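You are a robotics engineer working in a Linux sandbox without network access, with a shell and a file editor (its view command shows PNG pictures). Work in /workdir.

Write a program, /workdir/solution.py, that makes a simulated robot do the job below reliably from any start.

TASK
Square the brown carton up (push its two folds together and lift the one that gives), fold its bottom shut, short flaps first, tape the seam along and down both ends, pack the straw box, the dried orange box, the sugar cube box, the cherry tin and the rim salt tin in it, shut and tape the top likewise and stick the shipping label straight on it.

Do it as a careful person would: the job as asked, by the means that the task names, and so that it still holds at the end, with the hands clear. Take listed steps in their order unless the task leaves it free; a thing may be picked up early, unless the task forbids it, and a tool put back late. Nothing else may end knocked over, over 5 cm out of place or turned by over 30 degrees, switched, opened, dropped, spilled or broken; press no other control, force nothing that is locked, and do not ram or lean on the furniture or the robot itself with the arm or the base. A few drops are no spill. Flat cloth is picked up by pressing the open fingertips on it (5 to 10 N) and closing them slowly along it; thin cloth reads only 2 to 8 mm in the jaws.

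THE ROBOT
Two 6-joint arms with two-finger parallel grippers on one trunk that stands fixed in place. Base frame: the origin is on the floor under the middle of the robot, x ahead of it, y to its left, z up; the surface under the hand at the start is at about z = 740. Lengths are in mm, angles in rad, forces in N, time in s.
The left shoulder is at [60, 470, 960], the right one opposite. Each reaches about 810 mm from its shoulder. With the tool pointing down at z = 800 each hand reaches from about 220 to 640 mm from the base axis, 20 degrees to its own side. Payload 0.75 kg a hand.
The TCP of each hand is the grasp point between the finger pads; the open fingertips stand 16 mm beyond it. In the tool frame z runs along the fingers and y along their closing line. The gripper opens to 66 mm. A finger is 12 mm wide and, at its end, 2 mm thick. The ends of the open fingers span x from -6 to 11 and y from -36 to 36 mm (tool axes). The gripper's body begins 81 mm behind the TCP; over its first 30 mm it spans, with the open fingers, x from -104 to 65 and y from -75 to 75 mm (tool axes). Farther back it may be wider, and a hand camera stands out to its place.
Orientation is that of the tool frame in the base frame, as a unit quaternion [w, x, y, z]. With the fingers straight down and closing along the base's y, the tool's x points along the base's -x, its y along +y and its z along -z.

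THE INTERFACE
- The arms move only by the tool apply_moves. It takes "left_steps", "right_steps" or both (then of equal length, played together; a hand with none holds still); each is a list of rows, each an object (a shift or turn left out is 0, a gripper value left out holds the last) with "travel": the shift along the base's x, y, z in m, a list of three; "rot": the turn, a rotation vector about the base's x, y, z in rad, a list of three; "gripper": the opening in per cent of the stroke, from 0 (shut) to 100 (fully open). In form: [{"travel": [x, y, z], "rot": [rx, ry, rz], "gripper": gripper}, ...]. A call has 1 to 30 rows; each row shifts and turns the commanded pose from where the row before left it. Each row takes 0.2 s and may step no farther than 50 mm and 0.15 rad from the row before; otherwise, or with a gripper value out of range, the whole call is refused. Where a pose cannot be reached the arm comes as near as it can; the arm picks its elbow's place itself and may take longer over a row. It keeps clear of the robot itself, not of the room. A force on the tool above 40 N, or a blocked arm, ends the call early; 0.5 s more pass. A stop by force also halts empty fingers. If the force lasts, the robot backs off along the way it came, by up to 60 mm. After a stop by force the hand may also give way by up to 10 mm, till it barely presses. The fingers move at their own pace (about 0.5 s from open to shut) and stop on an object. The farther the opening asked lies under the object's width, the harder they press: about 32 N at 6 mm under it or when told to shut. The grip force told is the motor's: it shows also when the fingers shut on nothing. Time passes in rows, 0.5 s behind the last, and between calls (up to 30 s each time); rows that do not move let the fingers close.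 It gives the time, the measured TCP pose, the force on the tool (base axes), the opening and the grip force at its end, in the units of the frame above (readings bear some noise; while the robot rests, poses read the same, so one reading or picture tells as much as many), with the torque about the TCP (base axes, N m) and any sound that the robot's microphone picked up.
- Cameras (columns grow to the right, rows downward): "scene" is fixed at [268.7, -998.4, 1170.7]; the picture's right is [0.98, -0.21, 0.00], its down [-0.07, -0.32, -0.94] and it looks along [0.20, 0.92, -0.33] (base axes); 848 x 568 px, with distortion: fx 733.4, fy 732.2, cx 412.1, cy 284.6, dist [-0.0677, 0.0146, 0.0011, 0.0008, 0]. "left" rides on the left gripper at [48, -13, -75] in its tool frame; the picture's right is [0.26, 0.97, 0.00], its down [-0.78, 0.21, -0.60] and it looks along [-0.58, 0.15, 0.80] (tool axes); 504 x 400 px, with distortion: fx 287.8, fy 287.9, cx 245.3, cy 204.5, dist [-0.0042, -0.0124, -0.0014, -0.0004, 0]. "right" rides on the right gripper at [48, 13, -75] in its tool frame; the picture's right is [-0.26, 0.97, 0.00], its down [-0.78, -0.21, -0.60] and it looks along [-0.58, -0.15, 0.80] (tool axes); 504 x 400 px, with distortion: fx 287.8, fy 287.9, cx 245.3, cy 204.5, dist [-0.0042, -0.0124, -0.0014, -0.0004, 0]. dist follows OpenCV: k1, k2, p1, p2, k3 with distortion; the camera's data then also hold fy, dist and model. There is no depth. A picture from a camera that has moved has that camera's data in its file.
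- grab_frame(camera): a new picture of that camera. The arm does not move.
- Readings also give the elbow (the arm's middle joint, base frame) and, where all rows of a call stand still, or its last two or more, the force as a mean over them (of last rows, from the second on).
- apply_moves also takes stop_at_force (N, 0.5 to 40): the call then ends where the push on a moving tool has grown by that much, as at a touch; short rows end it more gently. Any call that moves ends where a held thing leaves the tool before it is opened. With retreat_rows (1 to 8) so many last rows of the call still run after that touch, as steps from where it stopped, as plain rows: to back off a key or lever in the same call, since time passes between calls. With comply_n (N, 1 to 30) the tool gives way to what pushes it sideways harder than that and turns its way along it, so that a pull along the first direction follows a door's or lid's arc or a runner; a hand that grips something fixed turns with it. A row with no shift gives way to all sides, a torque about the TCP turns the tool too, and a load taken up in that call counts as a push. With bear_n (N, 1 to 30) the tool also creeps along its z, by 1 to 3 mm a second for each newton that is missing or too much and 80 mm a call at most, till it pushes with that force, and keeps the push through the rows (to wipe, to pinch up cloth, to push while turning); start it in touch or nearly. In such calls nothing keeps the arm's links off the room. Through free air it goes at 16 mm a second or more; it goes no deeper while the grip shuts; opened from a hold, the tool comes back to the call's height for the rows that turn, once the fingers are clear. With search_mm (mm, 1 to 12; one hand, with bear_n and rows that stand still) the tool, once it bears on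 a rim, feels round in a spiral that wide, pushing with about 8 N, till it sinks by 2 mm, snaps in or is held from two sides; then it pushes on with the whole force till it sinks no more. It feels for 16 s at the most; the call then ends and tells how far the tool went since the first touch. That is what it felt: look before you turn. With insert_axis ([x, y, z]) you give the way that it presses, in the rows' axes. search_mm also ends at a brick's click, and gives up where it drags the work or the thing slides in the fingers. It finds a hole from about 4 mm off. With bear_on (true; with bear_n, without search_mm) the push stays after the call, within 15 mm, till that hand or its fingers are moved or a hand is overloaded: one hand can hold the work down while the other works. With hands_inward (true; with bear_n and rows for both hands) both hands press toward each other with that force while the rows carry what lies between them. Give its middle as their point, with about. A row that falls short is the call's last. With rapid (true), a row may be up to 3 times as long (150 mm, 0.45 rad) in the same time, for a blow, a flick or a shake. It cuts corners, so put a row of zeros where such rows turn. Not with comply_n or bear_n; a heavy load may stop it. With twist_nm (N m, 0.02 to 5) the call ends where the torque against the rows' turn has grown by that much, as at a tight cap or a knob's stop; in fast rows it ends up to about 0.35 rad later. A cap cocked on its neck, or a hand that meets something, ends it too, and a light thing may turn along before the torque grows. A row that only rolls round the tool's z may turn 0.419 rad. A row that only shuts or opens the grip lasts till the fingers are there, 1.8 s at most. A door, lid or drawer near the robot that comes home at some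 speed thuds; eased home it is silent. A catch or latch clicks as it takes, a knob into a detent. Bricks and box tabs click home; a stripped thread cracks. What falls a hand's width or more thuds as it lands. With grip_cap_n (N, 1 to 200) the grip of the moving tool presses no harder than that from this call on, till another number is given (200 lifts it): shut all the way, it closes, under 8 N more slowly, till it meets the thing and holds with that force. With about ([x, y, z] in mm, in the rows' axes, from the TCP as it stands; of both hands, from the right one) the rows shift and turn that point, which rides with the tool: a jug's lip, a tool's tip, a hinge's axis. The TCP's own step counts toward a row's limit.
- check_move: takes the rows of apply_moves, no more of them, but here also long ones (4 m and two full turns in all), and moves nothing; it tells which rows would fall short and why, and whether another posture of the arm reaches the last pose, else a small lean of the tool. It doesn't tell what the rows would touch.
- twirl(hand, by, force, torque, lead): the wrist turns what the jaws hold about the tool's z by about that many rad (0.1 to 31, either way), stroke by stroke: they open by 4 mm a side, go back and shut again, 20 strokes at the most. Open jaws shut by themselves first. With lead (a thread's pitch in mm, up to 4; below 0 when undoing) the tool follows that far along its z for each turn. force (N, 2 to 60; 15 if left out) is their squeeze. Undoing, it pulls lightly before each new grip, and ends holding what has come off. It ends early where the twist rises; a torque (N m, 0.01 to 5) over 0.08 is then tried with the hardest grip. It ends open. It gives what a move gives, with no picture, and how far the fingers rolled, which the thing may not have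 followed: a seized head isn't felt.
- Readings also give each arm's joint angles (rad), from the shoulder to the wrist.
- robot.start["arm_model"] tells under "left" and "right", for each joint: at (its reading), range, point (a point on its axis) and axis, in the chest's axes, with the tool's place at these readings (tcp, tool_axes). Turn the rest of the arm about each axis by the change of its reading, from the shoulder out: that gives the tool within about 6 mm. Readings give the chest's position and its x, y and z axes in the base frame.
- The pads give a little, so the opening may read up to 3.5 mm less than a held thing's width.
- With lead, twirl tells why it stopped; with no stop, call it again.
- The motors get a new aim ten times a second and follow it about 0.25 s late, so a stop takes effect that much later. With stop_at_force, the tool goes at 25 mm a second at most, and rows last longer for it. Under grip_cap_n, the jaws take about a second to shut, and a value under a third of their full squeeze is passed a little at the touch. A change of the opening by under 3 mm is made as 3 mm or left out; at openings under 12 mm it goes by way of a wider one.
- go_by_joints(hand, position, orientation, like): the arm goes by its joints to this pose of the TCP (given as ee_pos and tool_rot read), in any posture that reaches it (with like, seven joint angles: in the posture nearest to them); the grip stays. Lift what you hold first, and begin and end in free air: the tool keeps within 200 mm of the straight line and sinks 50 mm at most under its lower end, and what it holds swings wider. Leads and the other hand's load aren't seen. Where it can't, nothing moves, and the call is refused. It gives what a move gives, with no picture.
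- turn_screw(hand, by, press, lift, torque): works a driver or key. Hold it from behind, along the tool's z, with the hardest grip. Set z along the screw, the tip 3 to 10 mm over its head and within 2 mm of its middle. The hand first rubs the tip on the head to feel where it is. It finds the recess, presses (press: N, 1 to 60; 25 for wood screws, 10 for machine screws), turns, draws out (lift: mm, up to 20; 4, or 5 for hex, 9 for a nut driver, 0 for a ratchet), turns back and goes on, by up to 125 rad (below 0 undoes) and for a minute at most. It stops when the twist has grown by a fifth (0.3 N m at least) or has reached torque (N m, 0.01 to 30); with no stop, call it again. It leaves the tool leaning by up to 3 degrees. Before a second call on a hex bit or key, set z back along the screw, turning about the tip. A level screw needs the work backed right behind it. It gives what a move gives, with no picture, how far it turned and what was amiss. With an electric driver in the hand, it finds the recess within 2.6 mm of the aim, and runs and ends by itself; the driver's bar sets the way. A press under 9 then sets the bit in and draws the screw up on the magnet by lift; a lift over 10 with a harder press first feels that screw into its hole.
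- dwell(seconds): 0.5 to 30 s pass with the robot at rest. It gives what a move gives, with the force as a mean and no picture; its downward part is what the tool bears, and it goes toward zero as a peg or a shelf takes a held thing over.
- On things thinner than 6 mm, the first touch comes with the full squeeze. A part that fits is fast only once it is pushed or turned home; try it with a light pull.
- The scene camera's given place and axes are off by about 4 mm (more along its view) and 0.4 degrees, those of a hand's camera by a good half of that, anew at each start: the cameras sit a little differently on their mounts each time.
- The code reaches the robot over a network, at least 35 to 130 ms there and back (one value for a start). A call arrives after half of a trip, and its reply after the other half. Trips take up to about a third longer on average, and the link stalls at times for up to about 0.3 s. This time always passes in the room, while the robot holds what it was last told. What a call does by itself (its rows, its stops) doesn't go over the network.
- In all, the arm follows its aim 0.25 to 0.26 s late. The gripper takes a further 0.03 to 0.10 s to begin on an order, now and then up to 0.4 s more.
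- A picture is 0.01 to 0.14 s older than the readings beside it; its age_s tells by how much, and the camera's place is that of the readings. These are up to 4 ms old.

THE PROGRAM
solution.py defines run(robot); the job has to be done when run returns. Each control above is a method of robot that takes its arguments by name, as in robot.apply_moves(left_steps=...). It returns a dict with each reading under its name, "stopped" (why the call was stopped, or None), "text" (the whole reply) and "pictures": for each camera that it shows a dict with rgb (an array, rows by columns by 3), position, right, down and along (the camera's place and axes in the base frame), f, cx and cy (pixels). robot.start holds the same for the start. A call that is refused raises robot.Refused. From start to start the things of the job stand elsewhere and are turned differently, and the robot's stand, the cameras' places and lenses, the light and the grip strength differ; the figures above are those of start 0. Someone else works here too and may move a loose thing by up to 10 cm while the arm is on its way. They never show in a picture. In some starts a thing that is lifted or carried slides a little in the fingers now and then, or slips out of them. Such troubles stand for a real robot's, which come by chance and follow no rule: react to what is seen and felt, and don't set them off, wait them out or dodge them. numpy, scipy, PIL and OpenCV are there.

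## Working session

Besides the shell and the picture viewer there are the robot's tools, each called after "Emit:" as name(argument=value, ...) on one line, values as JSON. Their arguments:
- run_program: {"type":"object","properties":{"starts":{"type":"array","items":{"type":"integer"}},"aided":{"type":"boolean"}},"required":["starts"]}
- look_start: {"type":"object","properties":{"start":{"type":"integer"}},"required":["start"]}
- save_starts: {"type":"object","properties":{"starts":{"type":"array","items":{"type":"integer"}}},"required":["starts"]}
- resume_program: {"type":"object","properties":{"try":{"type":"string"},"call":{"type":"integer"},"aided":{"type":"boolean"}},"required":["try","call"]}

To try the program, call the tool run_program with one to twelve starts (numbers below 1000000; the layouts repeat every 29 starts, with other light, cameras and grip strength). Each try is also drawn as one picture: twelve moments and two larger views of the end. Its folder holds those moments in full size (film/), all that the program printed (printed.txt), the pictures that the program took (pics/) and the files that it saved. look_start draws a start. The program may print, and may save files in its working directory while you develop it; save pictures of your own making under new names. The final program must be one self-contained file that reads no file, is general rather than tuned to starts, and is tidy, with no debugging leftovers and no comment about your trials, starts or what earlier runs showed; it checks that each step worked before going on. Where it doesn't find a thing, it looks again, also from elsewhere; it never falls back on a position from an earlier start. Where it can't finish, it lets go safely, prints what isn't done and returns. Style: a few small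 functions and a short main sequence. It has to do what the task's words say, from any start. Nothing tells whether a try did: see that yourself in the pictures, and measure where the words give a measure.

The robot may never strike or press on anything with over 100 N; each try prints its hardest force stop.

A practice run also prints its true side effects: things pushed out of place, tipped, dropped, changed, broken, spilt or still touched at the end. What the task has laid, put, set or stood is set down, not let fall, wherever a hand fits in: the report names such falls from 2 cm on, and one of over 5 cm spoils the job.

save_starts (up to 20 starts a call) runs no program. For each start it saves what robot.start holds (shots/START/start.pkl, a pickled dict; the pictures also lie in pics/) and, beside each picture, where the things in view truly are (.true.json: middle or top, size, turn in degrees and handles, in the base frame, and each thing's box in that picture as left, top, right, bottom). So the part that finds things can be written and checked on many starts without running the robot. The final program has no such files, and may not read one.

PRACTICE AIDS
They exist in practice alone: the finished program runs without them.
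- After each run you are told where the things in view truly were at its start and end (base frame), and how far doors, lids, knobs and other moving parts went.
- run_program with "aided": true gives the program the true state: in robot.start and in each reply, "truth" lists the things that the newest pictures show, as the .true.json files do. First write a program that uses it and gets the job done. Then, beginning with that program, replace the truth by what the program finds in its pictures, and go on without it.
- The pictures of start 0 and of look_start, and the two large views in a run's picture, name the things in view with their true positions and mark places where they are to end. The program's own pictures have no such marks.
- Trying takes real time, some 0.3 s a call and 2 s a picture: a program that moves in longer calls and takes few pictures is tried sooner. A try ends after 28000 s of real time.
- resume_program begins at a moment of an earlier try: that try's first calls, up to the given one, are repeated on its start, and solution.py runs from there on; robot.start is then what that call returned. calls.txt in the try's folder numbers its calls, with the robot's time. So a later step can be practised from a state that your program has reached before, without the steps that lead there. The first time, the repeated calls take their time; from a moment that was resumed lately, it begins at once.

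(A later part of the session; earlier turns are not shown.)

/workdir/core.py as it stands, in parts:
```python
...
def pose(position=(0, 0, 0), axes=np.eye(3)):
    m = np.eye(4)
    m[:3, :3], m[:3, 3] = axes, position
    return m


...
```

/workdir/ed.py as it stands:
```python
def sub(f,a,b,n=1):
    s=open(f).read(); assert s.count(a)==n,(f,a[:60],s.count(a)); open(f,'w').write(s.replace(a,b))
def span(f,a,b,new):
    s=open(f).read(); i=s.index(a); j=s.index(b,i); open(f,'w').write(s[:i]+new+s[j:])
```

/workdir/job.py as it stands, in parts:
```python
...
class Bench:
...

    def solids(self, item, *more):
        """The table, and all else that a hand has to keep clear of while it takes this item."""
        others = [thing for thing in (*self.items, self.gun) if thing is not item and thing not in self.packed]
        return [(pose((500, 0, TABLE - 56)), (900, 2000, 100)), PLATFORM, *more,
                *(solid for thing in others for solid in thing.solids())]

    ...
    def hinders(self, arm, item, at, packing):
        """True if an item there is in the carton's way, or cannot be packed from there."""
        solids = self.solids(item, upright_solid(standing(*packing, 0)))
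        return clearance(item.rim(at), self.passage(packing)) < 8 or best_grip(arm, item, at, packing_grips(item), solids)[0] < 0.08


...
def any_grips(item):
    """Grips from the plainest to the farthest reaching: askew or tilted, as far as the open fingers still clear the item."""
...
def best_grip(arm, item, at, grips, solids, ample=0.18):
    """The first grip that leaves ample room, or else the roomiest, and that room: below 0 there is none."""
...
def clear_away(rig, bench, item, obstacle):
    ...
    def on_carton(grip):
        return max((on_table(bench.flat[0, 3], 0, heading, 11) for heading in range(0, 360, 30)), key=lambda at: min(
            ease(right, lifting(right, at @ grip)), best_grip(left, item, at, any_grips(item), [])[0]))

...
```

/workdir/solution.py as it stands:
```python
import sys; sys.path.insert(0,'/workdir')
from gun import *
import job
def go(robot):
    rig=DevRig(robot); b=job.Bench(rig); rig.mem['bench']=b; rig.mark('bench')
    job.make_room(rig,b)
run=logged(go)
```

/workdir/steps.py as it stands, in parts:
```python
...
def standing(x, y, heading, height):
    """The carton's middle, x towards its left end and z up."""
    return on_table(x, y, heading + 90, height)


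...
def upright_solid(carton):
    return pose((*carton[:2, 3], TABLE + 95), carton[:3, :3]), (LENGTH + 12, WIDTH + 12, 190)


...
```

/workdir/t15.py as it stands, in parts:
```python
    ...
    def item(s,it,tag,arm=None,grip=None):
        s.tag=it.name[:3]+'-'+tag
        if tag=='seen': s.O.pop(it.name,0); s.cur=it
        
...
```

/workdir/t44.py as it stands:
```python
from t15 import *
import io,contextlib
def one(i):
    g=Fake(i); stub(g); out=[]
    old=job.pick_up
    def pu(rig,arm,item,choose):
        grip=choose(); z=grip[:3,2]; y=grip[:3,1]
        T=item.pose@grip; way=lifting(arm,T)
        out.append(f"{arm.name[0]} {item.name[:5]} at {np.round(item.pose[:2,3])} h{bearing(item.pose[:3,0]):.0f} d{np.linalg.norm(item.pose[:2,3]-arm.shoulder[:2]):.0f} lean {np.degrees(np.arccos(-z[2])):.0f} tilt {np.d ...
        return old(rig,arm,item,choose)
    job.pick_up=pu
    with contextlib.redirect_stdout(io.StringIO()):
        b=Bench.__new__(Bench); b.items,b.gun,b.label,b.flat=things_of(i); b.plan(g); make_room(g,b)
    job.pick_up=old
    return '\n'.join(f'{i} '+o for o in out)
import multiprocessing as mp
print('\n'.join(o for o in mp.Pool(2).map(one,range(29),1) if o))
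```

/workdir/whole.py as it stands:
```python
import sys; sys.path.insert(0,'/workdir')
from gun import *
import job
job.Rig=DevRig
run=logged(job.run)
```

Emit:
run_program(starts=[9,38,96,2], aided=true)

```text
start 9: the program ran to its end; ended at 158 s after 85 calls; force stops 0; side effects: none; picture: runs/103_start9/film.png
truly, at the start (base frame, mm): brown carton middle [525.0, 185.0, 742.0], turned -90.0 degrees; straw box middle [383.0, 546.0, 753.0], turned -90.0 degrees; brown carton inside top [480.0, 185.0, 828.0], turned -90.0 degrees; dried orange box middle [704.0, 212.0, 757.0], turned -92.0 degrees; sugar cube box middle [499.0, 435.0, 755.0], turned 97.0 degrees; cherry tin middle [638.0, 438.0, 760.0], turned 84.0 degrees; rim salt tin middle [607.0, 576.0, 754.0], turned 12.0 degrees; shipping label middle [615.0, -355.0, 815.0], turned -90.0 degrees; brown carton back bottom flap middle [431.0, 15.0, 752.0], turned to 0.0 degrees (shut 90.0, open 0.0); brown carton right bottom flap middle [435.0, -20.0, 745.0], turned to -0.0 degrees (shut 90.0, open 0.0); brown carton front bottom flap middle [431.0, 185.0, 742.0], turned to 0.0 degrees (shut 90.0, open 0.0); brown carton back wall middle [525.0, 15.0, 752.0], turned to 178.0 degrees (shut 90.0, open 0.0); brown carton left bottom flap middle [435.0, 220.0, 749.0], turned to 0.0 degrees (shut 90.0, open 0.0); brown carton left wall middle [525.0, 220.0, 749.0], turned to 2.0 degrees (shut 90.0, open 0.0); brown carton back top flap middle [619.0, 15.0, 752.0], turned to 0.0 degrees (shut 90.0, open 0.0); red tape gun middle [564.0, -213.0, 769.0], turned 5.0 degrees
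truly, at the end (base frame, mm): brown carton middle [525.0, 185.0, 742.0], turned -90.0 degrees; straw box middle [383.0, 546.0, 753.0], turned -90.0 degrees; brown carton inside top [480.0, 185.0, 828.0], turned -90.0 degrees; dried orange box middle [406.0, 399.0, 757.0], turned -141.0 degrees; sugar cube box middle [499.0, 435.0, 755.0], turned 97.0 degrees; cherry tin middle [638.0, 438.0, 760.0], turned 84.0 degrees; rim salt tin middle [607.0, 576.0, 754.0], turned 12.0 degrees; shipping label middle [615.0, -355.0, 815.0], turned -90.0 degrees; grooved post middle [393.0, -615.0, 797.0], turned 0.0 degrees; grooved post middle [395.0, -703.0, 797.0], turned -90.0 degrees; pink star pane middle [480.0, -660.0, 799.0], turned -90.0 degrees; light bar middle [312.0, -665.0, 748.0], turned -90.0 degrees; mirror pane middle [525.0, -660.0, 799.0], turned -90.0 degrees; brown carton left bottom flap middle [435.0, 220.0, 749.0], turned to 0.0 degrees (shut 90.0, open 0.0)
truly, parts that move: brown carton back bottom flap turns from 90 (shut) to 0 (open) degrees: 0 at the start, 0 to 0 on the way, 0 at the end; brown carton right bottom flap turns from 90 (shut) to 0 (open) degrees: -0 at the start, -0 to -0 on the way, -0 at the end; brown carton front bottom flap turns from 90 (shut) to 0 (open) degrees: 0 at the start, 0 to 0 on the way, 0 at the end; brown carton back wall turns from 90 (shut) to 0 (open) degrees: 178 at the start, 178 to 178 on the way, 178 at the end; brown carton left bottom flap turns from 90 (shut) to 0 (open) degrees: 0 at the start, 0 to 0 on the way, 0 at the end; brown carton left wall turns from 90 (shut) to 0 (open) degrees: 2 at the start, 2 to 2 on the way, 2 at the end; brown carton back top flap turns from 90 (shut) to 0 (open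) degrees: 0 at the start, 0 to 0 on the way, 0 at the end; brown carton right wall turns from 90 (shut) to 0 (open) degrees: 2 at the start, 2 to 2 on the way, 2 at the end
 ['cleared at call 85']

start 38: the program ran to its end; ended at 215 s after 105 calls; force stops 0; side effects: none; picture: runs/103_start38/film.png
truly, at the start (base frame, mm): brown carton middle [525.0, 185.0, 742.0], turned -90.0 degrees; straw box middle [383.0, 546.0, 753.0], turned -90.0 degrees; brown carton inside top [480.0, 185.0, 828.0], turned -90.0 degrees; dried orange box middle [704.0, 212.0, 757.0], turned -93.0 degrees; sugar cube box middle [499.0, 435.0, 755.0], turned 97.0 degrees; cherry tin middle [638.0, 438.0, 760.0], turned 84.0 degrees; rim salt tin middle [607.0, 576.0, 754.0], turned 11.0 degrees; shipping label middle [615.0, -355.0, 815.0], turned -90.0 degrees; brown carton back bottom flap middle [431.0, 15.0, 752.0], turned to 0.0 degrees (shut 90.0, open 0.0); brown carton right bottom flap middle [435.0, -20.0, 745.0], turned to -0.0 degrees (shut 90.0, open 0.0); brown carton front bottom flap middle [431.0, 185.0, 742.0], turned to 0.0 degrees (shut 90.0, open 0.0); brown carton back wall middle [525.0, 15.0, 752.0], turned to 178.0 degrees (shut 90.0, open 0.0); brown carton left bottom flap middle [435.0, 220.0, 749.0], turned to 0.0 degrees (shut 90.0, open 0.0); brown carton left wall middle [525.0, 220.0, 749.0], turned to 2.0 degrees (shut 90.0, open 0.0); brown carton back top flap middle [619.0, 15.0, 752.0], turned to 0.0 degrees (shut 90.0, open 0.0); brown carton front top flap middle [619.0, 185.0, 742.0], turned to 0.0 degrees (shut 90.0, open 0.0)
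truly, at the end (base frame, mm): brown carton middle [525.0, 185.0, 742.0], turned -90.0 degrees; straw box middle [383.0, 546.0, 753.0], turned -90.0 degrees; brown carton inside top [480.0, 185.0, 828.0], turned -90.0 degrees; dried orange box middle [436.0, 398.0, 757.0], turned -76.0 degrees; sugar cube box middle [523.0, 396.0, 755.0], turned -100.0 degrees; cherry tin middle [638.0, 438.0, 760.0], turned 84.0 degrees; rim salt tin middle [607.0, 576.0, 754.0], turned 11.0 degrees; shipping label middle [615.0, -355.0, 815.0], turned -90.0 degrees; grooved post middle [393.0, -615.0, 797.0], turned 0.0 degrees; grooved post middle [395.0, -703.0, 797.0], turned -90.0 degrees; pink star pane middle [480.0, -660.0, 799.0], turned -90.0 degrees; light bar middle [312.0, -665.0, 748.0], turned -90.0 degrees; brown carton left bottom flap middle [435.0, 220.0, 749.0], turned to 0.0 degrees (shut 90.0, open 0.0); mirror pane middle [525.0, -660.0, 799.0], turned -90.0 degrees
truly, parts that move: brown carton back bottom flap turns from 90 (shut) to 0 (open) degrees: 0 at the start, 0 to 0 on the way, 0 at the end; brown carton right bottom flap turns from 90 (shut) to 0 (open) degrees: -0 at the start, -0 to -0 on the way, -0 at the end; brown carton front bottom flap turns from 90 (shut) to 0 (open) degrees: 0 at the start, 0 to 0 on the way, 0 at the end; brown carton back wall turns from 90 (shut) to 0 (open) degrees: 178 at the start, 178 to 178 on the way, 178 at the end; brown carton left bottom flap turns from 90 (shut) to 0 (open) degrees: 0 at the start, 0 to 0 on the way, 0 at the end; brown carton left wall turns from 90 (shut) to 0 (open) degrees: 2 at the start, 2 to 2 on the way, 2 at the end; brown carton back top flap turns from 90 (shut) to 0 (open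) degrees: 0 at the start, 0 to 0 on the way, 0 at the end; brown carton front top flap turns from 90 (shut) to 0 (open) degrees: 0 at the start, 0 to 0 on the way, 0 at the end
 ['cleared at call 105']

start 96: the program ran to its end; ended at 230 s after 122 calls; force stops 0; side effects: none; picture: runs/103_start96/film.png
truly, at the start (base frame, mm): straw box middle [383.0, 546.0, 753.0], turned -90.0 degrees; brown carton inside top [480.0, 185.0, 828.0], turned -90.0 degrees; dried orange box middle [704.0, 212.0, 757.0], turned -92.0 degrees; sugar cube box middle [499.0, 435.0, 755.0], turned 97.0 degrees; cherry tin middle [638.0, 438.0, 760.0], turned 84.0 degrees; rim salt tin middle [607.0, 576.0, 754.0], turned 12.0 degrees; shipping label middle [615.0, -355.0, 815.0], turned -90.0 degrees; brown carton back bottom flap middle [431.0, 15.0, 752.0], turned to 0.0 degrees (shut 90.0, open 0.0); brown carton right bottom flap middle [435.0, -20.0, 745.0], turned to -0.0 degrees (shut 90.0, open 0.0); brown carton front bottom flap middle [431.0, 185.0, 742.0], turned to 0.0 degrees (shut 90.0, open 0.0); brown carton back wall middle [525.0, 15.0, 752.0], turned to 178.0 degrees (shut 90.0, open 0.0); brown carton left bottom flap middle [435.0, 220.0, 749.0], turned to 0.0 degrees (shut 90.0, open 0.0); brown carton right wall middle [525.0, -20.0, 745.0], turned to 2.0 degrees (shut 90.0, open 0.0); brown carton left wall middle [525.0, 220.0, 749.0], turned to 2.0 degrees (shut 90.0, open 0.0); brown carton back top flap middle [619.0, 15.0, 752.0], turned to 0.0 degrees (shut 90.0, open 0.0); brown carton front top flap middle [619.0, 185.0, 742.0], turned to 0.0 degrees (shut 90.0, open 0.0)
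truly, at the end (base frame, mm): brown carton middle [525.0, 185.0, 742.0], turned -90.0 degrees; straw box middle [383.0, 546.0, 753.0], turned -90.0 degrees; brown carton inside top [480.0, 185.0, 828.0], turned -90.0 degrees; dried orange box middle [433.0, 399.0, 757.0], turned -78.0 degrees; sugar cube box middle [521.0, 404.0, 755.0], turned -180.0 degrees; cherry tin middle [638.0, 438.0, 760.0], turned 84.0 degrees; rim salt tin middle [607.0, 576.0, 754.0], turned 12.0 degrees; shipping label middle [615.0, -355.0, 815.0], turned -90.0 degrees; grooved post middle [393.0, -615.0, 797.0], turned 0.0 degrees; grooved post middle [395.0, -703.0, 797.0], turned -90.0 degrees; pink star pane middle [480.0, -660.0, 799.0], turned -90.0 degrees; light bar middle [312.0, -665.0, 748.0], turned -90.0 degrees; brown carton left bottom flap middle [435.0, 220.0, 749.0], turned to 0.0 degrees (shut 90.0, open 0.0); mirror pane middle [525.0, -660.0, 799.0], turned -90.0 degrees
truly, parts that move: brown carton back bottom flap turns from 90 (shut) to 0 (open) degrees: 0 at the start, 0 to 0 on the way, 0 at the end; brown carton right bottom flap turns from 90 (shut) to 0 (open) degrees: -0 at the start, -0 to -0 on the way, -0 at the end; brown carton front bottom flap turns from 90 (shut) to 0 (open) degrees: 0 at the start, 0 to 0 on the way, 0 at the end; brown carton back wall turns from 90 (shut) to 0 (open) degrees: 178 at the start, 178 to 178 on the way, 178 at the end; brown carton left bottom flap turns from 90 (shut) to 0 (open) degrees: 0 at the start, 0 to 0 on the way, 0 at the end; brown carton right wall turns from 90 (shut) to 0 (open) degrees: 2 at the start, 2 to 2 on the way, 2 at the end; brown carton left wall turns from 90 (shut) to 0 (open) degrees: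 2 at the start, 2 to 2 on the way, 2 at the end; brown carton back top flap turns from 90 (shut) to 0 (open) degrees: 0 at the start, 0 to 0 on the way, 0 at the end
Trying again, as a move was cut short (stopped in row 5 (left hand): the held thing left the tool; the command ['cleared at call 122']

start 2: the program ran to its end; ended at 217 s after 117 calls; force stops 0; side effects: none; picture: runs/103_start2/film.png
truly, at the start (base frame, mm): brown carton middle [475.0, 85.0, 742.0], turned -90.0 degrees; straw box middle [340.0, 437.0, 753.0], turned 76.0 degrees; brown carton inside top [430.0, 85.0, 828.0], turned -90.0 degrees; dried orange box middle [640.0, 332.0, 757.0], turned -175.0 degrees; sugar cube box middle [659.0, 132.0, 755.0], turned 44.0 degrees; cherry tin middle [532.0, 462.0, 760.0], turned 172.0 degrees; rim salt tin middle [610.0, 467.0, 754.0], turned -16.0 degrees; shipping label middle [565.0, -455.0, 815.0], turned -90.0 degrees; brown carton back bottom flap middle [381.0, -85.0, 752.0], turned to 0.0 degrees (shut 90.0, open 0.0); brown carton right bottom flap middle [385.0, -120.0, 745.0], turned to -0.0 degrees (shut 90.0, open 0.0); brown carton front bottom flap middle [381.0, 85.0, 742.0], turned to 0.0 degrees (shut 90.0, open 0.0); brown carton back wall middle [475.0, -85.0, 752.0], turned to 178.0 degrees (shut 90.0, open 0.0); brown carton left bottom flap middle [385.0, 120.0, 749.0], turned to 0.0 degrees (shut 90.0, open 0.0); brown carton left wall middle [475.0, 120.0, 749.0], turned to 2.0 degrees (shut 90.0, open 0.0); brown carton right wall middle [475.0, -120.0, 745.0], turned to 2.0 degrees (shut 90.0, open 0.0); brown carton left top flap middle [565.0, 120.0, 749.0], turned to 0.0 degrees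 (shut 90.0, open 0.0)
truly, at the end (base frame, mm): brown carton middle [475.0, 85.0, 742.0], turned -90.0 degrees; straw box middle [340.0, 437.0, 753.0], turned 76.0 degrees; dried orange box middle [640.0, 332.0, 757.0], turned -175.0 degrees; sugar cube box middle [472.0, 301.0, 755.0], turned -180.0 degrees; cherry tin middle [532.0, 462.0, 760.0], turned 172.0 degrees; rim salt tin middle [610.0, 467.0, 754.0], turned -16.0 degrees; shipping label middle [565.0, -455.0, 815.0], turned -90.0 degrees; grooved post middle [343.0, -715.0, 797.0], turned 0.0 degrees; red tape gun middle [514.0, -313.0, 769.0], turned 5.0 degrees; label feeder middle [591.0, -455.0, 777.0], turned -90.0 degrees
truly, parts that move: brown carton back bottom flap turns from 90 (shut) to 0 (open) degrees: 0 at the start, 0 to 0 on the way, 0 at the end; brown carton right bottom flap turns from 90 (shut) to 0 (open) degrees: -0 at the start, -0 to -0 on the way, -0 at the end; brown carton front bottom flap turns from 90 (shut) to 0 (open) degrees: 0 at the start, 0 to 0 on the way, 0 at the end; brown carton back wall turns from 90 (shut) to 0 (open) degrees: 178 at the start, 178 to 178 on the way, 178 at the end; brown carton left bottom flap turns from 90 (shut) to 0 (open) degrees: 0 at the start, 0 to 0 on the way, 0 at the end; brown carton left wall turns from 90 (shut) to 0 (open) degrees: 2 at the start, 2 to 2 on the way, 2 at the end; brown carton right wall turns from 90 (shut) to 0 (open) degrees: 2 at the start, 2 to 2 on the way, 2 at the end; brown carton left top flap turns from 90 (shut) to 0 (open) degrees: 0 at the start, 0 to 0 on the way, 0 at the end
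Trying again, as the sugar cube box is still in the way. ['cleared at call 117']
```

```bash
cd /workdir && for s in 9 38 96 2; do echo "-- $s"; sed -n '/mark bench/,$p' runs/103_start$s/log.txt | cut -c1-190; done; cat t15.py; grep -n "def stub" -A30 fake.py
```

```text
-- 9
== mark bench at call 65
#68 dried  seen true [704.0, 212.0, 757.0] -92.0 tilt 0  est [699.7 210.9  87.4] score 0.77 m 0.64
#74 dried  gripped true [705.0, 212.0, 757.0] -92.0 tilt 0  w 59.5 e [ 0.7 -0.4  2.6] F [-7.  3.  4.] held [700.4 210.4 759.8]
#76 dried  lifted true [690.0, 210.0, 976.0] -85.0 tilt 7  w 53.0 e [-0.1 -3.5  0.3] F [-1.  0. -5.] held [681.3 211.4 982.3]
#79 dried  over true [411.0, 415.0, 779.0] -142.0 tilt 7  w 53.0 e [-0.5 -1.  -0.4] F [2. 1. 2.]
#80 dried  down true [405.0, 400.0, 760.0] -142.0 tilt 7  w 53.0 e [2.6 4.6 8.2] F [ 3.  8. 19.]
#82 dried  left true [406.0, 399.0, 757.0] -141.0 tilt 0  w 66.0 e [ 0.6 -0.6 -0. ] F [-1.  1. -5.]
== mark cleared at call 85
DONE
-- 38
== mark bench at call 64
#67 dried  seen true [704.0, 212.0, 757.0] -93.0 tilt 0  est [700.6 212.5 -92.5] score 0.80 m 0.67
#73 dried  gripped true [705.0, 211.0, 757.0] -90.0 tilt 1  w 58.4 e [ 1.5 -0.7  2.9] F [3. 0. 2.] held [702.4 211.7 760.1]
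#75 dried  lifted true [692.0, 212.0, 975.0] -81.0 tilt 10  w 51.6 e [ 0.7 -0.8 -1.2] F [ 0.  1. -6.] held [683.1 215.7 980.9]
#79 dried  over true [416.0, 415.0, 779.0] -79.0 tilt 10  w 51.6 e [-0.5  0.1  0.3] F [-7. -1.  4.]
#80 dried  down true [435.0, 398.0, 761.0] -78.0 tilt 11  w 51.6 e [ 5.3  0.8 10.2] F [-12.   4.  23.]
#82 dried  left true [436.0, 398.0, 757.0] -76.0 tilt 0  w 65.6 e [-0.3 -0.6 -1.1] F [-1.  0. -6.]
#87 sugar  seen true [499.0, 435.0, 755.0] 97.0 tilt 0  est [494.7 432.6 -84.1] score 0.76 m 1.05
#93 sugar  gripped true [495.0, 435.0, 755.0] 92.0 tilt 0  w 48.4 e [-1.1 -1.9 -1.4] F [4. 1. 2.] held [493.5 430.6 753.6]
#95 sugar  lifted true [495.0, 436.0, 978.0] 87.0 tilt 9  w 46.0 e [-1.  -1.2 -2.3] F [-1.  1. -6.] held [493.6 431.4 977.7]
#99 sugar  over true [518.0, 377.0, 784.0] -99.0 tilt 9  w 46.0 e [-0.1  0.1 -0.3] F [ 2. -2.  3.]
#100 sugar  down true [523.0, 396.0, 758.0] -100.0 tilt 5  w 46.0 e [ 0.  -1.1  1.1] F [ 3. -3.  5.]
#102 sugar  left true [523.0, 396.0, 755.0] -100.0 tilt 0  w 60.0 e [0.6 0.4 0.3] F [-0.  0. -5.]
== mark cleared at call 105
DONE
-- 96
== mark bench at call 65
#68 dried  seen true [704.0, 212.0, 757.0] -92.0 tilt 0  est [700.7 212.3  87.3] score 0.78 m 0.65
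#72 dried  gripped true [704.0, 211.0, 757.0] -91.0 tilt 0  w 59.0 e [-0.  -0.1  0.9] F [-8.  3.  4.] held [700.6 212.2 757.9]
#74 dried  lifted true [689.0, 213.0, 978.0] -85.0 tilt 8  w 53.3 e [0.7 0.1 0.6] F [16. -4. -1.] held [682.6 216.5 982.5]
#77 dried  over true [413.0, 413.0, 780.0] -83.0 tilt 8  w 53.3 e [-0.3  0.   0.8] F [-5. -0.  3.]
#78 dried  down true [431.0, 398.0, 760.0] -82.0 tilt 8  w 53.0 e [3.9 1.5 7.3] F [-12.   3.  21.]
#80 dried  left true [433.0, 399.0, 757.0] -78.0 tilt 0  w 66.0 e [ 1.2 -0.1 -0.7] F [-1. -1. -6.]
#85 sugar  seen true [499.0, 435.0, 755.0] 97.0 tilt 0  est [495.2 432.1 -83.5] score 0.81 m 0.97
#91 sugar  gripped true [498.0, 435.0, 755.0] 97.0 tilt 0  w 50.4 e [-1.6 -0.2  0.4] F [-2.  1.  5.] held [493.6 431.8 755.4]
  #93 >> ['stopped in row 5 (left hand): the held thing left the tool; the commanded pose is now the measured one']
Trying again, as a move was cut short (stopped in row 5 (left hand): the held thing left the tool; the commanded pose is now the measured one).
#102 sugar  seen true [493.0, 437.0, 755.0] 83.0 tilt 0  est [490.9 435.1  81.8] score 0.72 m 0.68
[70. 46. 30.]
#105 sugar  seen true [493.0, 437.0, 755.0] 83.0 tilt 0  est [489.1 434.3  82.1] score 0.83 m 1.04
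#111 sugar  gripped true [494.0, 437.0, 755.0] 82.0 tilt 0  w 45.6 e [-0.2 -1.2 -0.9] F [1. 1. 5.] held [488.8 433.2 754.1]
#113 sugar  lifted true [494.0, 437.0, 980.0] 82.0 tilt 0  w 45.4 e [ 0.1 -1.1 -1.3] F [ 0.  0. -6.] held [489.2 433.3 978.6]
#116 sugar  over true [508.0, 403.0, 790.0] -180.0 tilt 0  w 45.4 e [ 0.2  0.5 -0.3] F [-7.  1.  2.]
#117 sugar  down true [520.0, 404.0, 757.0] 180.0 tilt 0  w 45.4 e [-0.4  0.3 -0.4] F [-7.  1.  3.]
#119 sugar  left true [521.0, 404.0, 755.0] -180.0 tilt 0  w 59.3 e [ 0.1 -0.3 -0. ] F [-9.  2. -3.]
== mark cleared at call 122
DONE
-- 2
== mark bench at call 65
#68 sugar  seen true [659.0, 132.0, 755.0] 44.0 tilt 0  est [660.2 128.4  42.7] score 0.89 m 0.64
#75 sugar  gripped true [667.0, 132.0, 755.0] 29.0 tilt 0  w 53.4 e [-0.7  1.3 -1.9] F [ 1. -1.  4.] held [659.5 129.7 753. ]
#77 sugar  lifted true [669.0, 131.0, 970.0] 21.0 tilt 9  w 47.6 e [ 1.   1.5 -8.5] F [-8.  7. -6.] held [658.6 131.9 971.5]
#81 sugar  over true [472.0, 311.0, 781.0] -52.0 tilt 9  w 47.6 e [0.9 0.6 0.4] F [-8.  1.  2.]
#82 sugar  down true [477.0, 290.0, 759.0] -52.0 tilt 9  w 47.4 e [2.1 1.3 4.3] F [-8.  2.  7.]
#84 sugar  left true [477.0, 289.0, 755.0] -51.0 tilt 0  w 61.4 e [ 0.  -0.8  0.2] F [ 1.  0. -5.]
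Trying again, as the sugar cube box is still in the way.
#95 sugar  seen true [477.0, 289.0, 755.0] -51.0 tilt 0  est [480.1 285.2 -51.8] score 0.75 m 0.69
[70. 46. 30.]
#98 sugar  seen true [477.0, 289.0, 755.0] -51.0 tilt 0  est [479.8 286.4 -52. ] score 0.90 m 1.00
#104 sugar  gripped true [478.0, 291.0, 755.0] -51.0 tilt 0  w 45.6 e [-0.4  1.1 -0.4] F [2. 1. 5.] held [479.3 287.5 754.6]
#106 sugar  lifted true [479.0, 291.0, 979.0] -51.0 tilt 0  w 45.2 e [ 0.7  1.7 -1. ] F [ 1. -1. -6.] held [480.4 288.  979. ]
#110 sugar  over true [473.0, 302.0, 791.0] -180.0 tilt 0  w 45.2 e [-0.2  0.1 -0.2] F [-8.  3.  1.]
#111 sugar  down true [472.0, 301.0, 757.0] -180.0 tilt 0  w 45.2 e [-2.  -0.4  0.5] F [ 1. -1.  2.]
#113 sugar  left true [472.0, 301.0, 755.0] -180.0 tilt 0  w 59.2 e [-0.5 -0.8  1.1] F [ 1.  1. -5.]
== mark cleared at call 117
DONE
from fake import *
import job,see
from job import *
def stub(g):
    def find(s,views,t=0): s.dbg=0,0,0; s.pose=on_table(*s.pose[:2,3],bearing(s.pose[:3,0]),s.floor); return True
    Thing.find=find
    Fake.look=lambda s,arm=None:None
    def item(s,it,tag,arm=None,grip=None):
        s.tag=it.name[:3]+'-'+tag
        if tag=='seen': s.O.pop(it.name,0); s.cur=it
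        
    Fake.item=item; Fake.where=Fake.tp=lambda *a:0; Fake.lab=lambda s,t:setattr(s,'tag','lab-'+t); Fake.heard=property(lambda s:'rip'*9,lambda s,v:0); job.has_gun=lambda rig:True; Fake.dbg=0
    Fake.gun=lambda s,t:(setattr(s,'tag','gun-'+t),s.skip.update(('roll','handle','nose')) if t!='let go' else s.skip.clear())
    def mark(s,n): s.tag='after-'+n
    Fake.mark=mark
    Fake.width=lambda s,arm:22 if not hasattr(s,'cur') or s.cur.name=='tape gun' else s.cur.size[1]
    def loc(rig,guess,upper=(0,0,0,0),arms=None,squares=(90,)):
        arms=arms or rig.arms; t=rig.tag; rig.tag='locate'
        for back,aside in((60,230),(130,120))[:3-len(arms)]:
            rig.swing({arm: aim_camera(arm, guess[:3, 3], [(-back - more, (aside + more) * arm.side, 330) for more in (0, 50, 100)]) for arm in arms})
        rig.tag='after-locate-'+t
        return guess,squares[0],upper
    import see
    def lat(rig,e,p,d):
        rig.swing({rig.left: aim_camera(rig.left, e[:3, 3], [(-130,110,230) + vec(-0.6, 1, 0) * more for more in (0, 40, 80)])}); return e
    def ins(rig,carton,item):
        target = apply(carton, (item.slot[0], 0, 0)); back = unit((rig.left.shoulder - target) * (1, 1, 0))
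        rig.swing({rig.left: aim_camera(rig.left, target, [back * by + Z * 330 for by in range(40, 200, 30)])}); return True
    job.label_at=lat; job.shows_inside=ins; job.persist=lambda n,step,rec:step(0)
    job.locate=loc; job.gun_in_hand=lambda rig:pose((-52,-16,-4),turn(Y,-47)@turn(X,180))
def whole(g):
    stub(g); b=Bench.__new__(Bench); b.items,b.gun,b.label,b.flat=things_of(g.i); b.plan(g); b.gun_home=b.gun.pose
    make_room(g,b); erect(g,b); close_end(g,b); turn_upright(g,b)
    fill(g,b); close_end(g,b); g.O['box']=(b.carton,(247,177,105)); g.skip.add('label'); stick_label(g,b)
def one(i):
    import io,contextlib
    with contextlib.redirect_stdout(io.StringIO()): return check(whole,[i],6,True)
if __name__=='__main__':
    import multiprocessing as mp; B={}
    for b in mp.Pool(2).map(one,[int(a) for a in sys.argv[1:]] or range(29),1):
        for k,v in b.items(): B.setdefault(k,[]).extend(v)
    for k,v in B.items():
        if 'carton' not in k and 'handle/take' not in k and 'arms/fold_long' not in k: print('  ',k,' '.join(v[:12]),f'(+{len(v)-12})' if len(v)>12 else '')
```

```bash
cd /workdir && python3 - <<'E'
from ed import *
sub('t15.py','job.locate=loc; job.gun_in_hand=lambda','import steps; job.locate=loc; steps.gun_in_hand=job.gun_in_hand=lambda')
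sub('job.py','''    def solids(self, item, *more):
        """The table, and all else that a hand has to keep clear of while it takes this item."""
        others = [thing for thing in (*self.items, self.gun) if thing is not item and thing not in self.packed]
        return [(pose((500, 0, TABLE - 56)), (900, 2000, 100)), PLATFORM, *more,''','''    def solids(self, item, carton, gone=()):
        """The table, and all else that a hand has to keep clear of while it takes this item."""
        others = [thing for thing in (*self.items, self.gun) if thing not in (item, *gone, *self.packed)]
        return [(pose((500, 0, TABLE - 56)), (900, 2000, 100)), PLATFORM, carton,''')
sub('job.py','solids = self.solids(item, upright_solid(standing(*packing, 0)))','solids = self.solids(item, upright_solid(standing(*packing, 0)), self.items[:self.items.index(item)])')
sub('job.py','best_grip(left, item, at, any_grips(item), [])[0]))','best_grip(left, item, at, any_grips(item), [])[0]))')
E
OMP_NUM_THREADS=1 OPENBLAS_NUM_THREADS=1 python3 t15.py | grep -v l-box | cut -c1-250; OMP_NUM_THREADS=1 timeout 500 python3 t44.py 2>&1 | wc -l; cp whole.py solution.py; for f in core see steps job; do cp $f.py ${f}_104.py; done
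```

```text
   l-range/pick_up@che-left 0:6 
   l-jointstep/pick_up@dri-gripped 6:2 
   l-leaflet/pick_up@rim-seen 10:0 
   l-leaflet/pick_up@sug-gripped 11:-2 
   r-roll/reach_folds@after-locate-after-cleared 11:-21 
   r-roll/break_open@after-locate-after-cleared 11:-13 
   l-cherry tin/overbend@85 14:5 
   r-leaflet/pick_up@sug-seen 19:-2 
   r-handle/reach_folds@after-locate-after-cleared 21:-9 
   r-handle/break_open@after-locate-after-cleared 21:-7 
   l-leaflet/pick_up@sug-seen 22:4 27:2 
   l-reach/pick_up@che-left 26:5 
34
```

Emit:
run_program(starts=[87,89,90,91,93,95,97,99,100,101,102,105], aided=true)

```text
start 87: the program ran to its end; ended at 1211 s after 698 calls; force stops 0; side effects: none; picture: runs/104_start87/film.png
truly, at the start (base frame, mm): brown carton middle [475.0, 35.0, 742.0], turned -90.0 degrees; straw box middle [310.0, 156.0, 753.0], turned -89.0 degrees; brown carton inside top [430.0, 35.0, 828.0], turned -90.0 degrees; dried orange box middle [402.0, 339.0, 757.0], turned -90.0 degrees; sugar cube box middle [507.0, 465.0, 755.0], turned -127.0 degrees; cherry tin middle [587.0, 300.0, 760.0], turned 159.0 degrees; rim salt tin middle [646.0, 207.0, 754.0], turned -94.0 degrees; shipping label middle [565.0, -505.0, 815.0], turned -90.0 degrees; brown carton left bottom flap middle [385.0, 70.0, 749.0], turned to 0.0 degrees (shut 90.0, open 0.0); brown carton back bottom flap middle [381.0, -135.0, 752.0], turned to 0.0 degrees (shut 90.0, open 0.0); brown carton front bottom flap middle [381.0, 35.0, 742.0], turned to 0.0 degrees (shut 90.0, open 0.0); brown carton left wall middle [475.0, 70.0, 749.0], turned to 2.0 degrees (shut 90.0, open 0.0); brown carton back wall middle [475.0, -135.0, 752.0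], turned to 178.0 degrees (shut 90.0, open 0.0); brown carton left top flap middle [565.0, 70.0, 749.0], turned to 0.0 degrees (shut 90.0, open 0.0); brown carton front top flap middle [569.0, 35.0, 742.0], turned to 0.0 degrees (shut 90.0, open 0.0); brown carton back top flap middle [569.0, -135.0, 752.0], turned to 0.0 degrees (shut 90.0, open 0.0)
truly, at the end (base frame, mm): brown carton middle [375.0, -148.0, 792.0], turned 148.0 degrees; shipping label middle [378.0, -94.0, 845.0], turned 57.0 degrees; red tape gun middle [518.0, -370.0, 769.0], turned -5.0 degrees; brown carton front top flap middle [398.0, -111.0, 843.0], turned to 90.2 degrees (shut 90.0, open 0.0); grooved post middle [343.0, -765.0, 797.0], turned 0.0 degrees
truly, parts that move: brown carton left bottom flap turns from 90 (shut) to 0 (open) degrees: 0 at the start, 0 to 127.2 on the way, 89.7 at the end; brown carton back bottom flap turns from 90 (shut) to 0 (open) degrees: 0 at the start, 0 to 90.3 on the way, 90 at the end; brown carton front bottom flap turns from 90 (shut) to 0 (open) degrees: 0 at the start, -0.1 to 90.3 on the way, 90 at the end; brown carton left wall turns from 90 (shut) to 0 (open) degrees: 2 at the start, 2 to 135 on the way, 87.7 at the end; brown carton back wall turns from 90 (shut) to 0 (open) degrees: 178 at the start, 45 to 178 on the way, 92.3 at the end; brown carton left top flap turns from 90 (shut) to 0 (open) degrees: 0 at the start, -1.7 to 127.9 on the way, 89.9 at the end; brown carton front top flap turns from 90 (shut) to 0 (open) degrees: 0 at the start, -0.2 to 90.3 on the way, 90.2 at the end; brown carton back top flap turns from 90 (shut) to 0 (open) degrees: 0 at the start, 0 to 90.3 on the way, 89.9 at the end
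label off by 2.8199854764023375 0.8036697890008082
The carton is packed, taped and labelled. ['taped2 at call 608']

start 89: the program ran to its end; ended at 1194 s after 687 calls; force stops 0; side effects: none; picture: runs/104_start89/film.png
truly, at the start (base frame, mm): straw box middle [340.0, 437.0, 753.0], turned 76.0 degrees; brown carton inside top [430.0, 85.0, 828.0], turned -90.0 degrees; dried orange box middle [640.0, 332.0, 757.0], turned -175.0 degrees; sugar cube box middle [659.0, 132.0, 755.0], turned 44.0 degrees; cherry tin middle [532.0, 462.0, 760.0], turned 172.0 degrees; rim salt tin middle [610.0, 467.0, 754.0], turned -16.0 degrees; shipping label middle [565.0, -455.0, 815.0], turned -90.0 degrees; brown carton back bottom flap middle [381.0, -85.0, 752.0], turned to 0.0 degrees (shut 90.0, open 0.0); brown carton right bottom flap middle [385.0, -120.0, 745.0], turned to -0.0 degrees (shut 90.0, open 0.0); brown carton back wall middle [475.0, -85.0, 752.0], turned to 178.0 degrees (shut 90.0, open 0.0); brown carton front bottom flap middle [381.0, 85.0, 742.0], turned to 0.0 degrees (shut 90.0, open 0.0); brown carton left bottom flap middle [385.0, 120.0, 749.0], turned to 0.0 degrees (shut 90.0, open 0.0); brown carton left wall middle [475.0, 120.0, 749.0], turned to 2.0 degrees (shut 90.0, open 0.0); brown carton back top flap middle [569.0, -85.0, 752.0], turned to 0.0 degrees (shut 90.0, open 0.0); brown carton right top flap middle [565.0, -120.0, 745.0], turned to -0.0 degrees (shut 90.0, open 0.0); brown carton front top flap middle [569.0, 85.0, 742.0], turned to 0.0 degrees (shut 90.0, open 0.0)
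truly, at the end (base frame, mm): brown carton middle [374.0, -150.0, 792.0], turned 150.0 degrees; shipping label middle [375.0, -95.0, 845.0], turned 59.0 degrees; grooved post middle [343.0, -715.0, 797.0], turned 0.0 degrees; brown carton front top flap middle [396.0, -113.0, 843.0], turned to 90.1 degrees (shut 90.0, open 0.0); red tape gun middle [513.0, -312.0, 769.0], turned 5.0 degrees; label feeder middle [591.0, -455.0, 777.0], turned -90.0 degrees
truly, parts that move: brown carton back bottom flap turns from 90 (shut) to 0 (open) degrees: 0 at the start, -1.5 to 90.3 on the way, 90 at the end; brown carton right bottom flap turns from 90 (shut) to 0 (open) degrees: -0 at the start, -0 to 128.9 on the way, 89.7 at the end; brown carton back wall turns from 90 (shut) to 0 (open) degrees: 178 at the start, 45 to 178 on the way, 92.3 at the end; brown carton front bottom flap turns from 90 (shut) to 0 (open) degrees: 0 at the start, -1.5 to 90.3 on the way, 90 at the end; brown carton left bottom flap turns from 90 (shut) to 0 (open) degrees: 0 at the start, 0 to 127.4 on the way, 89.7 at the end; brown carton left wall turns from 90 (shut) to 0 (open) degrees: 2 at the start, 2 to 135 on the way, 87.7 at the end; brown carton back top flap turns from 90 (shut) to 0 (open) degrees: 0 at the start, 0 to 90.3 on the way, 89.9 at the end; brown carton right top flap turns from 90 (shut) to 0 (open) degrees: -0 at the start, -0 to 128.4 on the way, 89.9 at the end
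Trying again, as the fingers missed the sugar cube box.
Trying again, as the fingers missed the sugar cube box.
label off by 3.8165806625030534 0.9782928107584048
The carton is packed, taped and labelled. ['taped2 at call 595']

start 90: the program ran to its end; ended at 1153 s after 658 calls; force stops 0; side effects: none; picture: runs/104_start90/film.png
truly, at the start (base frame, mm): brown carton middle [425.0, 85.0, 742.0], turned -90.0 degrees; straw box middle [356.0, 480.0, 753.0], turned 177.0 degrees; brown carton inside top [380.0, 85.0, 828.0], turned -90.0 degrees; dried orange box middle [383.0, 326.0, 757.0], turned -34.0 degrees; sugar cube box middle [570.0, 290.0, 755.0], turned 75.0 degrees; cherry tin middle [487.0, 289.0, 760.0], turned -89.0 degrees; rim salt tin middle [592.0, 386.0, 754.0], turned 149.0 degrees; shipping label middle [515.0, -455.0, 815.0], turned -90.0 degrees; brown carton left bottom flap middle [335.0, 120.0, 749.0], turned to 0.0 degrees (shut 90.0, open 0.0); brown carton left wall middle [425.0, 120.0, 749.0], turned to 2.0 degrees (shut 90.0, open 0.0); brown carton front bottom flap middle [331.0, 85.0, 742.0], turned to 0.0 degrees (shut 90.0, open 0.0); brown carton back bottom flap middle [331.0, -85.0, 752.0], turned to 0.0 degrees (shut 90.0, open 0.0); brown carton left top flap middle [515.0, 120.0, 749.0], turned to 0.0 degrees (shut 90.0, open 0.0); brown carton right bottom flap middle [335.0, -120.0, 745.0], turned to -0.0 degrees (shut 90.0, open 0.0); brown carton back wall middle [425.0, -85.0, 752.0], turned to 178.0 degrees (shut 90.0, open 0.0); brown carton front top flap middle [519.0, 85.0, 742.0], turned to 0.0 degrees (shut 90.0, open 0.0)
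truly, at the end (base frame, mm): brown carton middle [365.0, -150.0, 792.0], turned 148.0 degrees; shipping label middle [363.0, -97.0, 845.0], turned 58.0 degrees; red tape gun middle [466.0, -318.0, 769.0], turned 5.0 degrees; grooved post middle [293.0, -715.0, 797.0], turned 0.0 degrees; label feeder middle [541.0, -455.0, 777.0], turned -90.0 degrees; brown carton front top flap middle [388.0, -113.0, 843.0], turned to 90.1 degrees (shut 90.0, open 0.0); pink star pane middle [380.0, -760.0, 799.0], turned -90.0 degrees
truly, parts that move: brown carton left bottom flap turns from 90 (shut) to 0 (open) degrees: 0 at the start, 0 to 124.8 on the way, 89.7 at the end; brown carton left wall turns from 90 (shut) to 0 (open) degrees: 2 at the start, 2 to 135 on the way, 87.7 at the end; brown carton front bottom flap turns from 90 (shut) to 0 (open) degrees: 0 at the start, -0.2 to 90.3 on the way, 90 at the end; brown carton back bottom flap turns from 90 (shut) to 0 (open) degrees: 0 at the start, -0.3 to 90.3 on the way, 90 at the end; brown carton left top flap turns from 90 (shut) to 0 (open) degrees: 0 at the start, -1.1 to 129.3 on the way, 89.9 at the end; brown carton right bottom flap turns from 90 (shut) to 0 (open) degrees: -0 at the start, -0 to 128.9 on the way, 89.7 at the end; brown carton back wall turns from 90 (shut) to 0 (open) degrees: 178 at the start, 45 to 178 on the way, 92.3 at the end; brown carton front top flap turns from 90 (shut) to 0 (open) degrees: 0 at the start, -0.8 to 90.3 on the way, 90.1 at the end
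label off by 2.4631449413465867 0.31732621220724616
The carton is packed, taped and labelled. ['taped2 at call 565']

start 91: the program ran to its end; ended at 1245 s after 696 calls; force stops 0; side effects: none; picture: runs/104_start91/film.png
truly, at the start (base frame, mm): brown carton middle [463.0, -14.0, 742.0], turned -88.0 degrees; straw box middle [464.0, 179.0, 753.0], turned 25.0 degrees; brown carton inside top [419.0, -16.0, 828.0], turned -88.0 degrees; dried orange box middle [474.0, 441.0, 757.0], turned -132.0 degrees; sugar cube box middle [438.0, 291.0, 755.0], turned 115.0 degrees; cherry tin middle [638.0, 256.0, 760.0], turned -108.0 degrees; rim salt tin middle [610.0, 386.0, 754.0], turned -43.0 degrees; shipping label middle [603.0, -524.0, 815.0], turned -109.0 degrees; brown carton front bottom flap middle [369.0, -18.0, 742.0], turned to 0.0 degrees (shut 90.0, open 0.0); brown carton left bottom flap middle [372.0, 17.0, 749.0], turned to 0.0 degrees (shut 90.0, open 0.0); brown carton back bottom flap middle [377.0, -188.0, 752.0], turned to 0.0 degrees (shut 90.0, open 0.0); brown carton left wall middle [462.0, 21.0, 749.0], turned to 2.0 degrees (shut 90.0, open 0.0); brown carton right bottom flap middle [382.0, -223.0, 745.0], turned to -0.0 degrees (shut 90.0, open 0.0); brown carton left top flap middle [551.0, 25.0, 749.0], turned to 0.0 degrees (shut 90.0, open 0.0); brown carton back wall middle [470.0, -184.0, 752.0], turned to 178.0 degrees (shut 90.0, open 0.0); brown carton front top flap middle [557.0, -10.0, 742.0], turned to 0.0 degrees (shut 90.0, open 0.0)
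truly, at the end (base frame, mm): brown carton middle [367.0, -150.0, 792.0], turned 149.0 degrees; shipping label middle [368.0, -97.0, 845.0], turned 59.0 degrees; brown carton front top flap middle [390.0, -113.0, 843.0], turned to 90.1 degrees (shut 90.0, open 0.0); grooved post middle [343.0, -765.0, 797.0], turned 0.0 degrees
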